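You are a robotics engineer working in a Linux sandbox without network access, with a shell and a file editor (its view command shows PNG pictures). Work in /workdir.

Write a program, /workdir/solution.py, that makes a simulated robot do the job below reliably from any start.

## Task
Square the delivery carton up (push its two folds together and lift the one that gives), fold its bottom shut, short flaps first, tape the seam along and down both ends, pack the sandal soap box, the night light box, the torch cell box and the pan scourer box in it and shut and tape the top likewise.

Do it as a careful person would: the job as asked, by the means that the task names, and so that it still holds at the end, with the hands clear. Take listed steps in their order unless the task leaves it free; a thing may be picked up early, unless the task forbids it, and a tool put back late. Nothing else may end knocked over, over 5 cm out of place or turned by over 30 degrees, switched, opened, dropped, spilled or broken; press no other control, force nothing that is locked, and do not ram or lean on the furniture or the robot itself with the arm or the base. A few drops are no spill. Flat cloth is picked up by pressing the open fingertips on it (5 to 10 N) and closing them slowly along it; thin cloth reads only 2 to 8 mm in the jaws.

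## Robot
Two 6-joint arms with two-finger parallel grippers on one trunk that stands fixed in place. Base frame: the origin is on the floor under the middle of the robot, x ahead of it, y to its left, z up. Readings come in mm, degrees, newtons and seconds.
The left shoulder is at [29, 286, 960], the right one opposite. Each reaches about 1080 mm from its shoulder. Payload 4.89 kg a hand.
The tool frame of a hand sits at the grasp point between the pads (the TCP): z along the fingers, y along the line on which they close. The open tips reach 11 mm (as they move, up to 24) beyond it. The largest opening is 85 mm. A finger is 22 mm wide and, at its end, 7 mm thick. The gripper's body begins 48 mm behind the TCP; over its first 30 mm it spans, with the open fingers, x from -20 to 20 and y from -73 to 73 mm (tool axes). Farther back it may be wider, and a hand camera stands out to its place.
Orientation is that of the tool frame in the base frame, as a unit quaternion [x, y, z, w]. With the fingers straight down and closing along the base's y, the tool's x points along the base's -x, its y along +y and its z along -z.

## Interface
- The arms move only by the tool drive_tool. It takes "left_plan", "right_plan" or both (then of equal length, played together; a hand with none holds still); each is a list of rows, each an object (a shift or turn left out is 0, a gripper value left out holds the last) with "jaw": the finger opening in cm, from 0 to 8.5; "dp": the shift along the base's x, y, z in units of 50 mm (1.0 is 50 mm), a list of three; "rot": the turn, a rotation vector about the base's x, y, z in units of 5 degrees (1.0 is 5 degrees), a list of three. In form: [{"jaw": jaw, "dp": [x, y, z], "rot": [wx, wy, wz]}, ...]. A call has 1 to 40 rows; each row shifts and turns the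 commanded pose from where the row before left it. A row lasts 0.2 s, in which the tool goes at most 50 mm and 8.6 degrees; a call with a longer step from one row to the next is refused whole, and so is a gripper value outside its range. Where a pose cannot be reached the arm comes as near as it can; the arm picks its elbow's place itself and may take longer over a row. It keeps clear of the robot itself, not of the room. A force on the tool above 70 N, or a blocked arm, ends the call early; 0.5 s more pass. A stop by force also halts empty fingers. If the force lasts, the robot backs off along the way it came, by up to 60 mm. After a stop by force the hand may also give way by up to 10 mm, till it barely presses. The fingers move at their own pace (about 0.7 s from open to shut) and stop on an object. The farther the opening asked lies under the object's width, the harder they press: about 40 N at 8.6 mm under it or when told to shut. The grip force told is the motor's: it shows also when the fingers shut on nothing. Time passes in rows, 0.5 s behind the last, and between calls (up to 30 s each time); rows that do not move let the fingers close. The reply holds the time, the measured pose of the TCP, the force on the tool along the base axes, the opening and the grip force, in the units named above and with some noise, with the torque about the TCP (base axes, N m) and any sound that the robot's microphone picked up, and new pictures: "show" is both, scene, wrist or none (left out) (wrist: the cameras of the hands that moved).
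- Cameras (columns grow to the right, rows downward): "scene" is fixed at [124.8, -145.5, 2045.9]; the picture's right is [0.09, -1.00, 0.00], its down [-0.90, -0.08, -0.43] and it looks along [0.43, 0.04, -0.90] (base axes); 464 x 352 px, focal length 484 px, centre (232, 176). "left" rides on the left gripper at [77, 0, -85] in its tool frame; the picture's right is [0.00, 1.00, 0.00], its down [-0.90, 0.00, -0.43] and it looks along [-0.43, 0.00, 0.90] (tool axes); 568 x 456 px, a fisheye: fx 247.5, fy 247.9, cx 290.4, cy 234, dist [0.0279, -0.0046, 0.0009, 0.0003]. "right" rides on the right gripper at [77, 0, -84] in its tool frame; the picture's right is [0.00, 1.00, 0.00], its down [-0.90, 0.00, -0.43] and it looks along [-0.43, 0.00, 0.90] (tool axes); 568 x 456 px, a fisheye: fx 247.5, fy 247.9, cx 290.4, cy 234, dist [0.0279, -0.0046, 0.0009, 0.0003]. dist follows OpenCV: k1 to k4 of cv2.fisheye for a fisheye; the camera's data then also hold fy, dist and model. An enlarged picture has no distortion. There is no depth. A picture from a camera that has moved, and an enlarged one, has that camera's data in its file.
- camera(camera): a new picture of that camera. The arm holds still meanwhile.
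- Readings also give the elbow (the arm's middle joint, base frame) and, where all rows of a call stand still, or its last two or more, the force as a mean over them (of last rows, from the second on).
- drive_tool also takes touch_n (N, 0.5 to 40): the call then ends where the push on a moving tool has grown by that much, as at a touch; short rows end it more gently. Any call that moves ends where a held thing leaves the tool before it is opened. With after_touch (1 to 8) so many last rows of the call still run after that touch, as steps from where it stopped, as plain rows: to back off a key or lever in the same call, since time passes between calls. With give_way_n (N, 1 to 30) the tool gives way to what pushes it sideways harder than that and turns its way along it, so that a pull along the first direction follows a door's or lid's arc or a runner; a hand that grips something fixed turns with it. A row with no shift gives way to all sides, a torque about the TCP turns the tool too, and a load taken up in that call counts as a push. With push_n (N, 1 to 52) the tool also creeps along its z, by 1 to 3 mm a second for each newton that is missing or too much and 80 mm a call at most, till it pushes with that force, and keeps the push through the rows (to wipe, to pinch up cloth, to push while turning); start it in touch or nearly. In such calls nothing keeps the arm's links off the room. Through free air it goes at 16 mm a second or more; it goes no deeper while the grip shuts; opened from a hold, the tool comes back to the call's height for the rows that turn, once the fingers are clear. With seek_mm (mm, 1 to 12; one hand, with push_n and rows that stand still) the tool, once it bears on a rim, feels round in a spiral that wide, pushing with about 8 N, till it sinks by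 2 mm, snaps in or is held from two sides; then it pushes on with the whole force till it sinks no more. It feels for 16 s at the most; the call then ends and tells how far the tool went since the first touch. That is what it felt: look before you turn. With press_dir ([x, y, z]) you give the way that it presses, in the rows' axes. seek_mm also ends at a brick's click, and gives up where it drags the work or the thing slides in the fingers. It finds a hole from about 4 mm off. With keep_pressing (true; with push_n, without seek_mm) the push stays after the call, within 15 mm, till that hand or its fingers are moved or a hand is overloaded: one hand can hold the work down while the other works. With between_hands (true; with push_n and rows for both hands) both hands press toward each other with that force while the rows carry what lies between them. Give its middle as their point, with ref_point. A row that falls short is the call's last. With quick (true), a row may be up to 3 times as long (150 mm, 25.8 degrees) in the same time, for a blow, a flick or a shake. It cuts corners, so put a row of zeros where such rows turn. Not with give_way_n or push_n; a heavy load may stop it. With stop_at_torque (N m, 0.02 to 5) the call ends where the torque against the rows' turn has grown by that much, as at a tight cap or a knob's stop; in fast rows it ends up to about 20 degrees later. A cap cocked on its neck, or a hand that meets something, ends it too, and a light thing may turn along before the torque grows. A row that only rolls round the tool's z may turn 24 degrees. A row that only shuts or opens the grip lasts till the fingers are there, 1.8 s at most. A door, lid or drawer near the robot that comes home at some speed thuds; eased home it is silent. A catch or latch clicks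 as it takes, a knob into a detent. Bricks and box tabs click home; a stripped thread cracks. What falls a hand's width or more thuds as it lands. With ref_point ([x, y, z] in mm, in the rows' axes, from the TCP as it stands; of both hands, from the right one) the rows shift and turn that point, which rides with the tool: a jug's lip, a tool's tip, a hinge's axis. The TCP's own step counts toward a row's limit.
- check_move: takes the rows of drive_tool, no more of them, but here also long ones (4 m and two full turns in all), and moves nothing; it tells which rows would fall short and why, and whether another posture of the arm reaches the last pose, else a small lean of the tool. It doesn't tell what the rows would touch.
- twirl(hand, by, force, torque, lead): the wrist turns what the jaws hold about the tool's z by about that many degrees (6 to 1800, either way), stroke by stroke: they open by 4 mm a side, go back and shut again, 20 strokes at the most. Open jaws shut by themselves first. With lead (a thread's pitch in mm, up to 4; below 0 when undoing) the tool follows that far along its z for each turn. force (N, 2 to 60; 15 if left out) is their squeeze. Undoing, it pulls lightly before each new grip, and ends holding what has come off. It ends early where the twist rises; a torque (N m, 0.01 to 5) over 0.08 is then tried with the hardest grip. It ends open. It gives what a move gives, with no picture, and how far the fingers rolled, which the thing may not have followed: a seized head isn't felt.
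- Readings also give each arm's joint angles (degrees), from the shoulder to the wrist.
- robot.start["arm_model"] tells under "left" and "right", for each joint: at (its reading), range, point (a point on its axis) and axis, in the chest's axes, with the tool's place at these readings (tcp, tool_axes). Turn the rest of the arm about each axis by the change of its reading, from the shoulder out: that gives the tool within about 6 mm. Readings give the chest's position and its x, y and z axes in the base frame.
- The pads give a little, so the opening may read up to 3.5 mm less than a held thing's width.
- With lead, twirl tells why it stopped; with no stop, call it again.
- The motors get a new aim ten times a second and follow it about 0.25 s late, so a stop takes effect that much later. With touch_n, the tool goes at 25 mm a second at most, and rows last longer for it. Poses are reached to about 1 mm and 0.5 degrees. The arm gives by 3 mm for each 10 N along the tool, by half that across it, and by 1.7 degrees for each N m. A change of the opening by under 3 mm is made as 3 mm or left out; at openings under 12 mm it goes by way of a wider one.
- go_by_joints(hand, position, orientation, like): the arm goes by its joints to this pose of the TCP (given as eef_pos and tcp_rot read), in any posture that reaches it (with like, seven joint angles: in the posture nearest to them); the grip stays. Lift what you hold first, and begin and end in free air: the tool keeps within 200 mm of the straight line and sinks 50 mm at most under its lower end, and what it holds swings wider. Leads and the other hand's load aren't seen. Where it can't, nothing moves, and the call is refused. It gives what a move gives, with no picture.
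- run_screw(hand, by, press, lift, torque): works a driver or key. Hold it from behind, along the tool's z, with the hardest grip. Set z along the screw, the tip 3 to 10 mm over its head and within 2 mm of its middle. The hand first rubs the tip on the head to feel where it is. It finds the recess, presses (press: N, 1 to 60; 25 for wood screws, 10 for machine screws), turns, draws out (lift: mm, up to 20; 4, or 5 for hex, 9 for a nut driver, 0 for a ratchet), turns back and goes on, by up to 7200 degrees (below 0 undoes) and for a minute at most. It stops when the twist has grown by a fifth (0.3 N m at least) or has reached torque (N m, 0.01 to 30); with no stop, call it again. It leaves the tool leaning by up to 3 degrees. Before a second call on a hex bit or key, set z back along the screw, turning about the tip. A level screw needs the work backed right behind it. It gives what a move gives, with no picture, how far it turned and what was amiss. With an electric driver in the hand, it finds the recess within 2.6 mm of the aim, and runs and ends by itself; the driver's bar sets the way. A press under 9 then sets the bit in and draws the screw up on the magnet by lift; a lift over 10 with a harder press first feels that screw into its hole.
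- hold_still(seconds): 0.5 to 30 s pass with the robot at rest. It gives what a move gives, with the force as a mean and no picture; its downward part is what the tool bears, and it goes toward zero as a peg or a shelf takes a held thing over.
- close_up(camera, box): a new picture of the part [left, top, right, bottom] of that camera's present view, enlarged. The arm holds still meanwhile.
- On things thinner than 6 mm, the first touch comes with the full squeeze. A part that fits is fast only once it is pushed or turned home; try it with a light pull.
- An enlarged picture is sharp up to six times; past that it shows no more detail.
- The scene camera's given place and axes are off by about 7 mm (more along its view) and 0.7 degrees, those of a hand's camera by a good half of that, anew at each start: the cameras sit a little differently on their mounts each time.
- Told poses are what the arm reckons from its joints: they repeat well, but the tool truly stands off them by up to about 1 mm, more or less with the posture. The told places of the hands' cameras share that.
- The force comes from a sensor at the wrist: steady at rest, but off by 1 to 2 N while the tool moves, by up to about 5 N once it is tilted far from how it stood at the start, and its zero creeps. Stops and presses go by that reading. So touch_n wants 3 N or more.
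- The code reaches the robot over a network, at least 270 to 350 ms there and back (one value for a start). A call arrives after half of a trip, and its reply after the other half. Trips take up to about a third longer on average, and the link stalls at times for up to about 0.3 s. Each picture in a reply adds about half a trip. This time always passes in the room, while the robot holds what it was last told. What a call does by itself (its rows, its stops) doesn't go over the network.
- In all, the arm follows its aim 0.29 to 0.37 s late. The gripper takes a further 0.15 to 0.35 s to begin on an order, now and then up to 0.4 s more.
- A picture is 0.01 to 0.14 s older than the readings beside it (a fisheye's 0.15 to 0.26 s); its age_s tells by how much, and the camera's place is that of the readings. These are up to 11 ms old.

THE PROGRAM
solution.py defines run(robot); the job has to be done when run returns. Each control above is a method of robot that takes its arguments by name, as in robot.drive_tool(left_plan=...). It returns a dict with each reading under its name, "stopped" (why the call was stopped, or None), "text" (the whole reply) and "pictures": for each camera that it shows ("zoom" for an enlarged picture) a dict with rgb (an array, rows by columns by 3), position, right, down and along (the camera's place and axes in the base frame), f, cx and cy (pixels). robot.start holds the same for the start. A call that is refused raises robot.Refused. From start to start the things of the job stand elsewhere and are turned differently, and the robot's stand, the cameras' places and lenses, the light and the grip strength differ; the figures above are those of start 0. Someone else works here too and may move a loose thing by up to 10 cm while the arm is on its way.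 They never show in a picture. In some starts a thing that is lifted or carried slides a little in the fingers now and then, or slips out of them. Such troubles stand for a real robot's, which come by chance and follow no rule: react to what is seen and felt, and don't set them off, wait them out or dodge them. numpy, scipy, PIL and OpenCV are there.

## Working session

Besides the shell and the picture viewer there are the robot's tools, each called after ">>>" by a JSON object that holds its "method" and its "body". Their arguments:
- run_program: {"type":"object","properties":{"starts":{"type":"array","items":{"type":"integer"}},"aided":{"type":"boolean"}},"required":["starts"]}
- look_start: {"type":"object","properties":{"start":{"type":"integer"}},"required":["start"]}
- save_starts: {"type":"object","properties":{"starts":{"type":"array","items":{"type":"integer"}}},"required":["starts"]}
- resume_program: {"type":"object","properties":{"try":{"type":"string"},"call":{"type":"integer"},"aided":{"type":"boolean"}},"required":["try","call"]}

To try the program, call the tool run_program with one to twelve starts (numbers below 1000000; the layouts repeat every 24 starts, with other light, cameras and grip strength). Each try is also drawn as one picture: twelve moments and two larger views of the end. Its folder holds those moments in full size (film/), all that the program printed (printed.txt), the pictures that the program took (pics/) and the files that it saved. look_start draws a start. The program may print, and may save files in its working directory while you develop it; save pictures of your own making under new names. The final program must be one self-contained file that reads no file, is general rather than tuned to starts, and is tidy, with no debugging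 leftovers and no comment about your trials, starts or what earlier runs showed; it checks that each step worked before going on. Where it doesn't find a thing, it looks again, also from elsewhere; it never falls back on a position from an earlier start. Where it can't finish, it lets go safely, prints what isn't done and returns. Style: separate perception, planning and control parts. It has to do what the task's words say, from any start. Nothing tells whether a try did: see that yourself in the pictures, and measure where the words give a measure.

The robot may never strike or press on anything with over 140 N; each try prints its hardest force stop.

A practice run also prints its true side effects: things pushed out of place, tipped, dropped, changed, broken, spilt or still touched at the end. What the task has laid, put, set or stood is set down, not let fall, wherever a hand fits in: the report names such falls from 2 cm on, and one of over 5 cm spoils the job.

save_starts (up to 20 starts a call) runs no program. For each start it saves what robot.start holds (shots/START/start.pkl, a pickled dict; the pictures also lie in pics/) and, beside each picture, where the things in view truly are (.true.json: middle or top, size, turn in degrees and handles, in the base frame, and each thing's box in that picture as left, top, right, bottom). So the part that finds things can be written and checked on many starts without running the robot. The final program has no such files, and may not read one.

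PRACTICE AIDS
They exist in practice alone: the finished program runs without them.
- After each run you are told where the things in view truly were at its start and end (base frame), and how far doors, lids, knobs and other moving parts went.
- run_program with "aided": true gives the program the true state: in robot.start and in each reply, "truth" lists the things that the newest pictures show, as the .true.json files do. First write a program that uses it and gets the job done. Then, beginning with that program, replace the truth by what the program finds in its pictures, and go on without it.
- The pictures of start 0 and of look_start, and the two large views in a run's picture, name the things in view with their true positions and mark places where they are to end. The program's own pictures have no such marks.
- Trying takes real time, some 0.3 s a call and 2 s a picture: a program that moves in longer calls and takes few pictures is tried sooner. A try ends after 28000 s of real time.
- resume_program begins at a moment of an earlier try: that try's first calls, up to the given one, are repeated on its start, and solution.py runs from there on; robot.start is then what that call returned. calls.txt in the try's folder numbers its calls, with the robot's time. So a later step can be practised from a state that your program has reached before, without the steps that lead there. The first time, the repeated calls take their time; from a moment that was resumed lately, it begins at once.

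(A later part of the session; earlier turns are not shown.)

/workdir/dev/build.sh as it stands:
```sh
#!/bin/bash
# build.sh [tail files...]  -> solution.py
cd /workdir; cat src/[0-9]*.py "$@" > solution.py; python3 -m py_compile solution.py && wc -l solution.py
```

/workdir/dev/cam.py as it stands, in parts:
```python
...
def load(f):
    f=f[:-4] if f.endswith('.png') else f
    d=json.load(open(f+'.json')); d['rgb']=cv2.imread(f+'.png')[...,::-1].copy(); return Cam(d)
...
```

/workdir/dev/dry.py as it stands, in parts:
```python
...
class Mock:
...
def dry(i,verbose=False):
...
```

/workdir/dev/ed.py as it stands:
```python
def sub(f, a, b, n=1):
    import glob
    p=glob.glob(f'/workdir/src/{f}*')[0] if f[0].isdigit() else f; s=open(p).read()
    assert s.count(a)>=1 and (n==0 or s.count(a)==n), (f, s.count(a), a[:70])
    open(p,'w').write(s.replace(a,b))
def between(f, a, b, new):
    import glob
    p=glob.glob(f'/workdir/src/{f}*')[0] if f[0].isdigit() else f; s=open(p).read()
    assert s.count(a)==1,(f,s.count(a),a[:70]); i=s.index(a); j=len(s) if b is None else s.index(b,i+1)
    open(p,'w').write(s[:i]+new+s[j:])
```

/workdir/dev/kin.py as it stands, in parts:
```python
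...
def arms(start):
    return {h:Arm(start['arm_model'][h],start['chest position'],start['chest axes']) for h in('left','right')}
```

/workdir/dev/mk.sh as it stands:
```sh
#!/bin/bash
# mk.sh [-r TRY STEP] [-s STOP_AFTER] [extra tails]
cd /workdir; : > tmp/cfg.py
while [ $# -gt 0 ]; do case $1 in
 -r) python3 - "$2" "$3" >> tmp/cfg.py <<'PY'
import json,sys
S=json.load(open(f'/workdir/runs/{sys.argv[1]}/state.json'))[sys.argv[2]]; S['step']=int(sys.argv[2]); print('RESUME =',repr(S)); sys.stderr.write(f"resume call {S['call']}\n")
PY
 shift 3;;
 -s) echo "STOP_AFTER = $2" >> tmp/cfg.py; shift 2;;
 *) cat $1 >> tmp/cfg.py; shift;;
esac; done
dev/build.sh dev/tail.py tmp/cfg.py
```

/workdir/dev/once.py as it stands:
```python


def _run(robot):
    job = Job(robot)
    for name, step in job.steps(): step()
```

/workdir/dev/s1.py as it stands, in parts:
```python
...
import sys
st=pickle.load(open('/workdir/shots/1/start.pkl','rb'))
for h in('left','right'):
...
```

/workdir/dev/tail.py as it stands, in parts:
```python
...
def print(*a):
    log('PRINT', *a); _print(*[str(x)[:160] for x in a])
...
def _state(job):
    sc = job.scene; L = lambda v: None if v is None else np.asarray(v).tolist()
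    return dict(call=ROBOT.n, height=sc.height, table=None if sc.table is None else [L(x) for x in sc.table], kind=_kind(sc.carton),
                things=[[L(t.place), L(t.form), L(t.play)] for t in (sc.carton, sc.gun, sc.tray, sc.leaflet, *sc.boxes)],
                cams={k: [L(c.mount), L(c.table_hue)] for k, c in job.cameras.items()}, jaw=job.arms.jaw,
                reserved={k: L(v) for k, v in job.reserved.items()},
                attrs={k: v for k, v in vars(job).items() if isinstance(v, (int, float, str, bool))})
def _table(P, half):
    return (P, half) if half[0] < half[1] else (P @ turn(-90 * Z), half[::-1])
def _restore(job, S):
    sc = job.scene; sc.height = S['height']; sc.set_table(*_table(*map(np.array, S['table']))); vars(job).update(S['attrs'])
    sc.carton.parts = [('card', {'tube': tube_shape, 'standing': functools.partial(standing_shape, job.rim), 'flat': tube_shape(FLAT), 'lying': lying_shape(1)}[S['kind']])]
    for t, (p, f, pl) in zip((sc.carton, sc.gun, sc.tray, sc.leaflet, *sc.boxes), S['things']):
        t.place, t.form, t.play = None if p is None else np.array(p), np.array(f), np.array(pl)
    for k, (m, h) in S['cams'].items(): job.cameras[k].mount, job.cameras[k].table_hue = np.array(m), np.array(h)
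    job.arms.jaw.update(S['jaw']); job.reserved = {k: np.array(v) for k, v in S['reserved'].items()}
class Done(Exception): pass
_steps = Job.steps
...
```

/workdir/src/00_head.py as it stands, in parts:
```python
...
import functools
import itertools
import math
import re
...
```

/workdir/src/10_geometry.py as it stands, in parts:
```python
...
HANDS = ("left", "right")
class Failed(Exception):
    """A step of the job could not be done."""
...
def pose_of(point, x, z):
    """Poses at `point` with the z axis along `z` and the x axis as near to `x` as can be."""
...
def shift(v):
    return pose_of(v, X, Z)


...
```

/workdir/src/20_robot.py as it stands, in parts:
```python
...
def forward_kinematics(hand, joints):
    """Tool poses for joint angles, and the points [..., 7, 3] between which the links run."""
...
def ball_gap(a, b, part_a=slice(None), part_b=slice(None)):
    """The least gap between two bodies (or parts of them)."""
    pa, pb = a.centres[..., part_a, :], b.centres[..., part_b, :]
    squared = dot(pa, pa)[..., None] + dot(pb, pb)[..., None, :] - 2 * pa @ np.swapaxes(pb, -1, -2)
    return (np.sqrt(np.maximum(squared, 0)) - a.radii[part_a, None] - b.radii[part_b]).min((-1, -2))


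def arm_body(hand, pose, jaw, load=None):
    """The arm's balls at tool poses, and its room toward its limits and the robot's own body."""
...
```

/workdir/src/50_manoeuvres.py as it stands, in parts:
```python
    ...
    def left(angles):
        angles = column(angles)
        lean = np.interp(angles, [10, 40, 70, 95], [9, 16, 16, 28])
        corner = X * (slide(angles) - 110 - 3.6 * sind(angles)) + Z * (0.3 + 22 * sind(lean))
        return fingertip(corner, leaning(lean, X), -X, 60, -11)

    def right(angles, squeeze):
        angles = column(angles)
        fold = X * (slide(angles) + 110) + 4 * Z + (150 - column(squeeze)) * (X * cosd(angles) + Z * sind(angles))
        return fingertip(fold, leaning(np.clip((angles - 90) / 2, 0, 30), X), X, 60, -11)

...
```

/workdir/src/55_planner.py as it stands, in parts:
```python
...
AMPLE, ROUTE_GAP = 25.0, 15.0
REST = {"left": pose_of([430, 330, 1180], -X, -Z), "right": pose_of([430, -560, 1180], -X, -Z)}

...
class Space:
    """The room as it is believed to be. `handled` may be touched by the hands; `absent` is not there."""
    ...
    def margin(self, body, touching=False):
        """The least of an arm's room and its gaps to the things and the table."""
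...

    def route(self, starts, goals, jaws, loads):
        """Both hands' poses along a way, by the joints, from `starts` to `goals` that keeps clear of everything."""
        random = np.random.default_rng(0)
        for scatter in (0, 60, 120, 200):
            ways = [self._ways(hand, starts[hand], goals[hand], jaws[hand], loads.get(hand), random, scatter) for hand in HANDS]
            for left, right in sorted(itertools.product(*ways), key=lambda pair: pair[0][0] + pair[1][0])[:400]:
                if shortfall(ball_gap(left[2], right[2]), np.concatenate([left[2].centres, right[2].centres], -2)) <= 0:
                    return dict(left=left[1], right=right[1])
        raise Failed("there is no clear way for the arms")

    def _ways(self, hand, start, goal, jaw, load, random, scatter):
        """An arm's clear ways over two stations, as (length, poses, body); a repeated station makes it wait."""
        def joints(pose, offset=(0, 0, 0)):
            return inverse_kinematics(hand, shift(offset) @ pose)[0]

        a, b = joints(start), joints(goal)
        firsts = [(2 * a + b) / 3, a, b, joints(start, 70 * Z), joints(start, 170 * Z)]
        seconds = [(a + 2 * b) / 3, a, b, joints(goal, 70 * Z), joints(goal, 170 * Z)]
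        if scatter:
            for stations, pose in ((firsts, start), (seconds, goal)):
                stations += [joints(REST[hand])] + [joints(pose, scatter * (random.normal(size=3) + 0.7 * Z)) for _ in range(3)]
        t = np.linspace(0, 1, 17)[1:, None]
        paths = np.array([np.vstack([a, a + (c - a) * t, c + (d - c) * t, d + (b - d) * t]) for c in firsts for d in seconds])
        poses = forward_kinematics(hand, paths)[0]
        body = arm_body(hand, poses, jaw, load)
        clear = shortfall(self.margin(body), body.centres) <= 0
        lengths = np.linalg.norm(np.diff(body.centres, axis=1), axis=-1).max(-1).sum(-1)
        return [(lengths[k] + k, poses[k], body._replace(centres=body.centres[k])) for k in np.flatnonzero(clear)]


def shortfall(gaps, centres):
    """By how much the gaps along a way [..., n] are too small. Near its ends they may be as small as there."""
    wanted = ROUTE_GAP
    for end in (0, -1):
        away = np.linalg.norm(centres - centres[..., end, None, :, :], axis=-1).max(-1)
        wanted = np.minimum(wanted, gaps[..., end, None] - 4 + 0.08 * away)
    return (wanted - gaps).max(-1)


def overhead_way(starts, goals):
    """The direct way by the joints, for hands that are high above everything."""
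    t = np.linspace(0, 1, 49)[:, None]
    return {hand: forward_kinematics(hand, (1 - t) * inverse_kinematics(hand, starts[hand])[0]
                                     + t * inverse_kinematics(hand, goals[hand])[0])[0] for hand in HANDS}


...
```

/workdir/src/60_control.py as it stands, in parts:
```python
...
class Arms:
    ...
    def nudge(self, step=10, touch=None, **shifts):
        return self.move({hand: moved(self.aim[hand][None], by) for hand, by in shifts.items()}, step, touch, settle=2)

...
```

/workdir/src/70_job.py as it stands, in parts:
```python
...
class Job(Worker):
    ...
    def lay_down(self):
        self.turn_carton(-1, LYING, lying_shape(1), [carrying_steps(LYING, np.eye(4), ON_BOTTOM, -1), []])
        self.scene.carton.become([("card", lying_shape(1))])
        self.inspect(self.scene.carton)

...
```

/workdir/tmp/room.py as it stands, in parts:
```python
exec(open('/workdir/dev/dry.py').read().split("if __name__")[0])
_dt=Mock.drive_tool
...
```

>>> {"method": "resume_program", "body": {"try": "runs/034_start1", "call": 138, "aided": true}}

```text
start 1: the program ran to its end; ended at 420 s after 0 calls; force stops 0; side effects: none; picture: runs/036_start1/film.png
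truly, at the start (base frame, mm): delivery carton middle [514.0, -161.0, 742.0], turned -90.0 degrees; sandal soap box middle [696.0, 161.0, 760.0], turned 111.0 degrees; delivery carton inside top [469.0, -161.0, 818.0], turned -90.0 degrees; night light box middle [624.0, 129.0, 762.0], turned 106.0 degrees; torch cell box middle [547.0, 112.0, 758.0], turned 110.0 degrees; pan scourer box middle [476.0, 80.0, 763.0], turned 105.0 degrees; picking tray middle [586.0, 121.0, 747.0], turned 108.0 degrees; delivery carton back top flap middle [602.0, -311.0, 751.0], turned to 0.0 degrees (shut 90.0, open 0.0); carton leaflet middle [856.0, -277.0, 873.0], turned -94.0 degrees; delivery carton back wall middle [514.0, -311.0, 751.0], turned to 178.0 degrees (shut 90.0, open 0.0); delivery carton front top flap middle [603.0, -161.0, 742.0], turned to 0.0 degrees (shut 90.0, open 0.0); delivery carton left top flap middle [599.0, -126.0, 748.0], turned to 0.0 degrees (shut 90.0, open 0.0); delivery carton back bottom flap middle [425.0, -311.0, 751.0], turned to 0.0 degrees (shut 90.0, open 0.0); delivery carton left wall middle [514.0, -126.0, 748.0], turned to 2.0 degrees (shut 90.0, open 0.0); red tape gun middle [490.0, -603.0, 769.0], turned 25.0 degrees; delivery carton front bottom flap middle [425.0, -161.0, 742.0], turned to 0.0 degrees (shut 90.0, open 0.0)
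truly, at the end (base frame, mm): delivery carton middle [521.0, -230.0, 866.0], turned -36.0 degrees; sandal soap box middle [696.0, 161.0, 760.0], turned 111.0 degrees; delivery carton inside top [566.0, -168.0, 911.0], turned -36.0 degrees; night light box middle [624.0, 129.0, 762.0], turned 106.0 degrees; torch cell box middle [547.0, 112.0, 758.0], turned 110.0 degrees; pan scourer box middle [476.0, 80.0, 763.0], turned 105.0 degrees; delivery carton front bottom flap middle [543.0, -199.0, 917.0], turned to 90.4 degrees (shut 90.0, open 0.0); delivery carton right bottom flap middle [622.0, -210.0, 909.0], turned to 96.8 degrees (shut 90.0, open 0.0); delivery carton left bottom flap middle [504.0, -122.0, 912.0], turned to 91.4 degrees (shut 90.0, open 0.0); delivery carton back bottom flap middle [583.0, -133.0, 917.0], turned to 90.4 degrees (shut 90.0, open 0.0); delivery carton right wall middle [654.0, -231.0, 866.0], turned to 92.3 degrees (shut 90.0, open 0.0); delivery carton left wall middle [472.0, -101.0, 866.0], turned to 92.3 degrees (shut 90.0, open 0.0); delivery carton back wall middle [605.0, -102.0, 866.0], turned to 87.7 degrees (shut 90.0, open 0.0); delivery carton right top flap middle [654.0, -231.0, 782.0], turned to -0.0 degrees (shut 90.0, open 0.0); delivery carton front top flap middle [521.0, -230.0, 778.0], turned to -0.1 degrees (shut 90.0, open 0.0); delivery carton left top flap middle [472.0, -101.0, 782.0], turned to -0.0 degrees (shut 90.0, open 0.0)
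truly, parts that move: delivery carton back top flap turns from 90 (shut) to 0 (open) degrees: 0 at the start, 0 to 0 on the way, 0 at the end; delivery carton back wall turns from 90 (shut) to 0 (open) degrees: 178 at the start, 87.7 to 178 on the way, 87.7 at the end; delivery carton front top flap turns from 90 (shut) to 0 (open) degrees: 0 at the start, -0.1 to 0 on the way, -0.1 at the end; delivery carton left top flap turns from 90 (shut) to 0 (open) degrees: 0 at the start, 0 to 0 on the way, -0 at the end; delivery carton back bottom flap turns from 90 (shut) to 0 (open) degrees: 0 at the start, 0 to 90.4 on the way, 90.4 at the end; delivery carton left wall turns from 90 (shut) to 0 (open) degrees: 2 at the start, 2 to 92.3 on the way, 92.3 at the end; delivery carton front bottom flap turns from 90 (shut) to 0 (open) degrees: 0 at the start, 0 to 90.4 on the way, 90.4 at the end; delivery carton right bottom flap turns from 90 (shut) to 0 (open) degrees: 96.8 at the start, 96.8 to 96.8 on the way, 96.8 at the end
CRASH tion.py", line 1499, in travel
    way = Space(self.scene, absent=[hold.thing for hold in self.held.values()]).route(arms.aim, goals, widest, loads)
  File "solution.py", line 1255, in route
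    raise Failed("there is no clear way for the arms")
<run_path>.Failed: there is no clear way for the arms
```

```bash
cd /workdir && head -12 runs/036_start1/log.txt | cut -c1-150; python3 - <<'E'
exec(open('/workdir/dev/ed.py').read())
sub('dev/tail.py',"jaw=job.arms.jaw,","jaw=job.arms.jaw, aim={h: L(a) for h, a in job.arms.aim.items()},")
E
cat > dev/redo.py <<'E'
# redo.py RUN STEP [LAST]: offline planning from a saved state
import sys; _a=sys.argv; __name__='x'
exec(open('/workdir/dev/dry.py').read())
import json
_t=open('/workdir/dev/tail.py').read(); exec(_t[_t.index('def _table('):_t.index('class Done')])
def mockjob(run,step):
    S=json.load(open(f'/workdir/runs/{run}/state.json'))[str(step)]
    m=Mock(pickle.load(open('/workdir/shots/1/start.pkl','rb'))); job=m.job=Job(m); _restore(job,S); sc=job.scene; m.step='x'
    if 'aim' in S:
        for h in HANDS: m.c[h]=np.array(S['aim'][h]); job.arms.aim[h]=np.array(S['aim'][h]); m.w[h]=S['jaw'][h]
    sc.follow=lambda *a:0; sc.confirm=lambda *a:True; job.look=list; job.arms.press_down=lambda h,f,u: job.arms.nudge(3,**{h:-6*Z})
    return job,m
E
cat > tmp/a.py <<'E'
exec(open('/workdir/dev/redo.py').read())
job,m=mockjob('034_start1',7)
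for h,n in(('left','173'),('right','174')):
    p=pic(f'/workdir/runs/034_start1/pics/{n}_{h}'); C=pose_of(p['position'],np.array(p['right']),p['along'])
    T=C@np.linalg.inv(pose_of([77,0,-85],Y,[-.43,0,.9])); m.c[h]=T.copy(); job.arms.aim[h]=T
r=Space.route
def route(s,a,b,j,l):
    for h in HANDS:
        for p in(a,b): B=arm_body(h,p[h],j[h]); print(h,p[h][:3,3],B.joints,B.room,s.margin(B))
        print([len(s._ways(h,a[h],b[h],j[h],None,np.random.default_rng(0),sc)) for sc in(0,60,120,200)])
    for p in(a,b): print(ball_gap(*[arm_body(h,p[h],j[h]) for h in HANDS]))
    return r(s,a,b,j,l)
Space.route=route
job.lay_down()
E
python3 tmp/a.py 2>&1 | head -12
```

```text
== 7 lay the carton on its side (call 138, t 0)
    place for carton [ 563.8 -190.8  -80. ]
Traceback (most recent call last):
  File "solution.py", line 2058, in run
    try: _run(ROBOT)
         ~~~~^^^^^^^
  File "solution.py", line 2066, in _run
    for name, step in job.steps(): step()
                                   ~~~~^^
  File "solution.py", line 2050, in go
    step()
    ~~~~^^
left [ 498.6 -103.4 1139.3] [ 38.2   9.3  95.2 139.2  88.5  -2.1] 225.80660342599083 157.79999999999995
left [418.1 -55.3 981.7] [ 22.2  11.7 128.9 172.8  45.2  13.9] 116.47853263206298 57.78106689453125
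[25, 81, 81, 79]
right [ 582.2 -278.2 1123.3] [ -5.2  12.5  77.   71.7  77.1 123.7] 172.25611998854515 44.06903076171875
right [ 714.6 -269.2  983.2] [   0.9   53.9   32.8   46.9   88.5 -136.9] 28.106860868032413 28.106860868032413
[0, 0, 0, 4]
116.19552246907782
176.0333198337147
Traceback (most recent call last):
  File "/workdir/tmp/a.py", line 14, in <module>
    job.lay_down()
    ~~~~~~~~~~~~^^
```

```bash
cd /workdir && python3 - <<'E'
exec(open('/workdir/dev/ed.py').read())
between('55','    def route(self, starts, goals, jaws, loads):','def overhead_way(','''    def route(self, starts, goals, jaws, loads):
        """Both hands' poses along a way, by the joints, from `starts` to `goals` that keeps clear of everything."""
        random = np.random.default_rng(0)
        for scattered in (0, 5, 12):
            detours = np.vstack([DETOURS, random.normal([-50, 0, 60], 110, (scattered, 3))])
            way = common_way(*(self._roadmap(hand, starts[hand], goals[hand], jaws[hand], loads.get(hand), detours)
                               for hand in HANDS))
            if way:
                return way
        raise Failed("there is no clear way for the arms")

    def _roadmap(self, hand, start, goal, jaw, load, detours):
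        """An arm's clear moves between stations; the first two stations are its start and its goal."""
        ends = arm_body(hand, np.array([start, goal]), jaw, load)
        others = arm_body(hand, np.vstack([REST[hand][None], shift(detours) @ start, shift(detours) @ goal]), jaw, load)
        stations = np.vstack([ends.joints, others.joints[self.margin(others) > 0]])
        first, second = np.triu_indices(len(stations))
        t = np.linspace(0, 1, 25)[:, None]
        poses = forward_kinematics(hand, (1 - t) * stations[first, None] + t * stations[second, None])[0]
        body = arm_body(hand, poses, jaw, load)
        clear = (self.margin(body) >= wanted_gap(body.centres, ends.centres, self.margin(ends))).all(-1)
        travels = np.linalg.norm(np.diff(body.centres, axis=1), axis=-1).max(-1).sum(-1)
        moves, lengths = {}, np.full((len(stations),) * 2, np.inf)
        for k in np.flatnonzero(clear):
            for key, order in (((first[k], second[k]), 1), ((second[k], first[k]), -1)):
                moves[key], lengths[key] = (poses[k, ::order], body._replace(centres=body.centres[k, ::order])), travels[k]
        remaining = lengths[:, 1]
        for _ in stations:
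            remaining = (lengths + remaining).min(-1)
        return Roadmap(ends, moves, lengths, remaining)


def wanted_gap(centres, end_centres, end_gaps):
    """The gap that balls [..., n, 3] should keep along a way. Near its two ends it may be as small as there."""
    away = np.linalg.norm(centres[..., None, :, :] - end_centres, axis=-1).max(-1)
    return np.minimum(ROUTE_GAP, (end_gaps - 4 + 0.08 * away).min(-1))


def common_way(left, right):
    """The shortest way through both arms' roadmaps on which they keep clear of each other, or None."""
    end_centres, end_gaps = np.hstack([left.ends.centres, right.ends.centres]), ball_gap(left.ends, right.ends)
    queue, reached = [(0, 0, ((0, 0), (0, 0)))], set()
    for _ in range(6000):
        if not queue:
            break
        _, cost, way = heapq.heappop(queue)
        (i, j), (k, m) = way[-2:]
        if (k, m) in reached:
            continue
        a, b = left.moves[i, k][1], right.moves[j, m][1]
        if (ball_gap(a, b) < wanted_gap(np.hstack([a.centres, b.centres]), end_centres, end_gaps)).any():
            continue
        if (k, m) == (1, 1):
            return {hand: np.vstack([roadmap.moves[key][0] for key in zip(stations[1:], stations[2:])])
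                    for hand, roadmap, stations in zip(HANDS, (left, right), zip(*way))}
        reached.add((k, m))
        costs = cost + 40 + left.lengths[k][:, None] + right.lengths[m]
        totals = costs + left.remaining[:, None] + right.remaining
        for station in map(tuple, np.argwhere(np.isfinite(totals)).tolist()):
            if station not in reached:
                heapq.heappush(queue, (totals[station], costs[station], way + (station,)))
    return None


''')
sub('55','''REST = {''','''DETOURS = np.array([(0, 0, 70), (0, 0, 160), (-130, 0, 50)])
Roadmap = namedtuple("Roadmap", "ends moves lengths remaining")
REST = {''')
sub('00','import itertools\n','import heapq\nimport itertools\n')
E
sed -i '/_ways/d' tmp/a.py; sed -i 's/    return r(s,a,b,j,l)/    t=time.time(); w=r(s,a,b,j,l); print("route",len(w["left"]),time.time()-t); return w/' tmp/a.py; OMP_NUM_THREADS=1 python3 tmp/a.py 2>&1 | head -12; dev/mk.sh -r 034_start1 7 dev/once.py
```

```text
left [ 498.6 -103.4 1139.3] [ 38.2   9.3  95.2 139.2  88.5  -2.1] 225.80660342599083 157.79999999999995
left [418.1 -55.3 981.7] [ 22.2  11.7 128.9 172.8  45.2  13.9] 116.47853263206298 57.78106689453125
right [ 582.2 -278.2 1123.3] [ -5.2  12.5  77.   71.7  77.1 123.7] 172.25611998854515 44.06903076171875
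right [ 714.6 -269.2  983.2] [   0.9   53.9   32.8   46.9   88.5 -136.9] 28.106860868032413 28.106860868032413
116.19552246907782
176.0333198337147
route 75 0.47641754150390625
left [526.7 -11.7 932.7] [ 30.2  25.5 126.5 205.1  89.  -62.8] 125.98961040025671 57.37969207763672
left [ 444.8 -139.7 1019.1] [ 43.9  15.5 106.8 157.3  89.4 -90.9] 204.60435628894305 84.57537841796875
right [ 588.7 -372.   930.5] [ -37.2   20.9  142.1  183.5   22.5 -144.1] 41.98477952530074 41.98477952530074
right [ 543.9 -239.4 1063.3] [ -7.8 -11.  124.3 136.2  62.8 -47.2] 134.92843990741756 134.92843990741756
342.90480111213435
2094 solution.pyresume call 138
```

```bash
cd /workdir && ls && wc -l src/*
```

```text
__pycache__
dev
pics
runs
shots
solution.py
src
start0
tmp
    18 src/00_head.py
    87 src/10_geometry.py
    93 src/20_robot.py
    94 src/30_shapes.py
   295 src/40_vision.py
   177 src/45_scene.py
   376 src/50_manoeuvres.py
   188 src/55_planner.py
   152 src/60_control.py
   508 src/70_job.py
  1988 total
```

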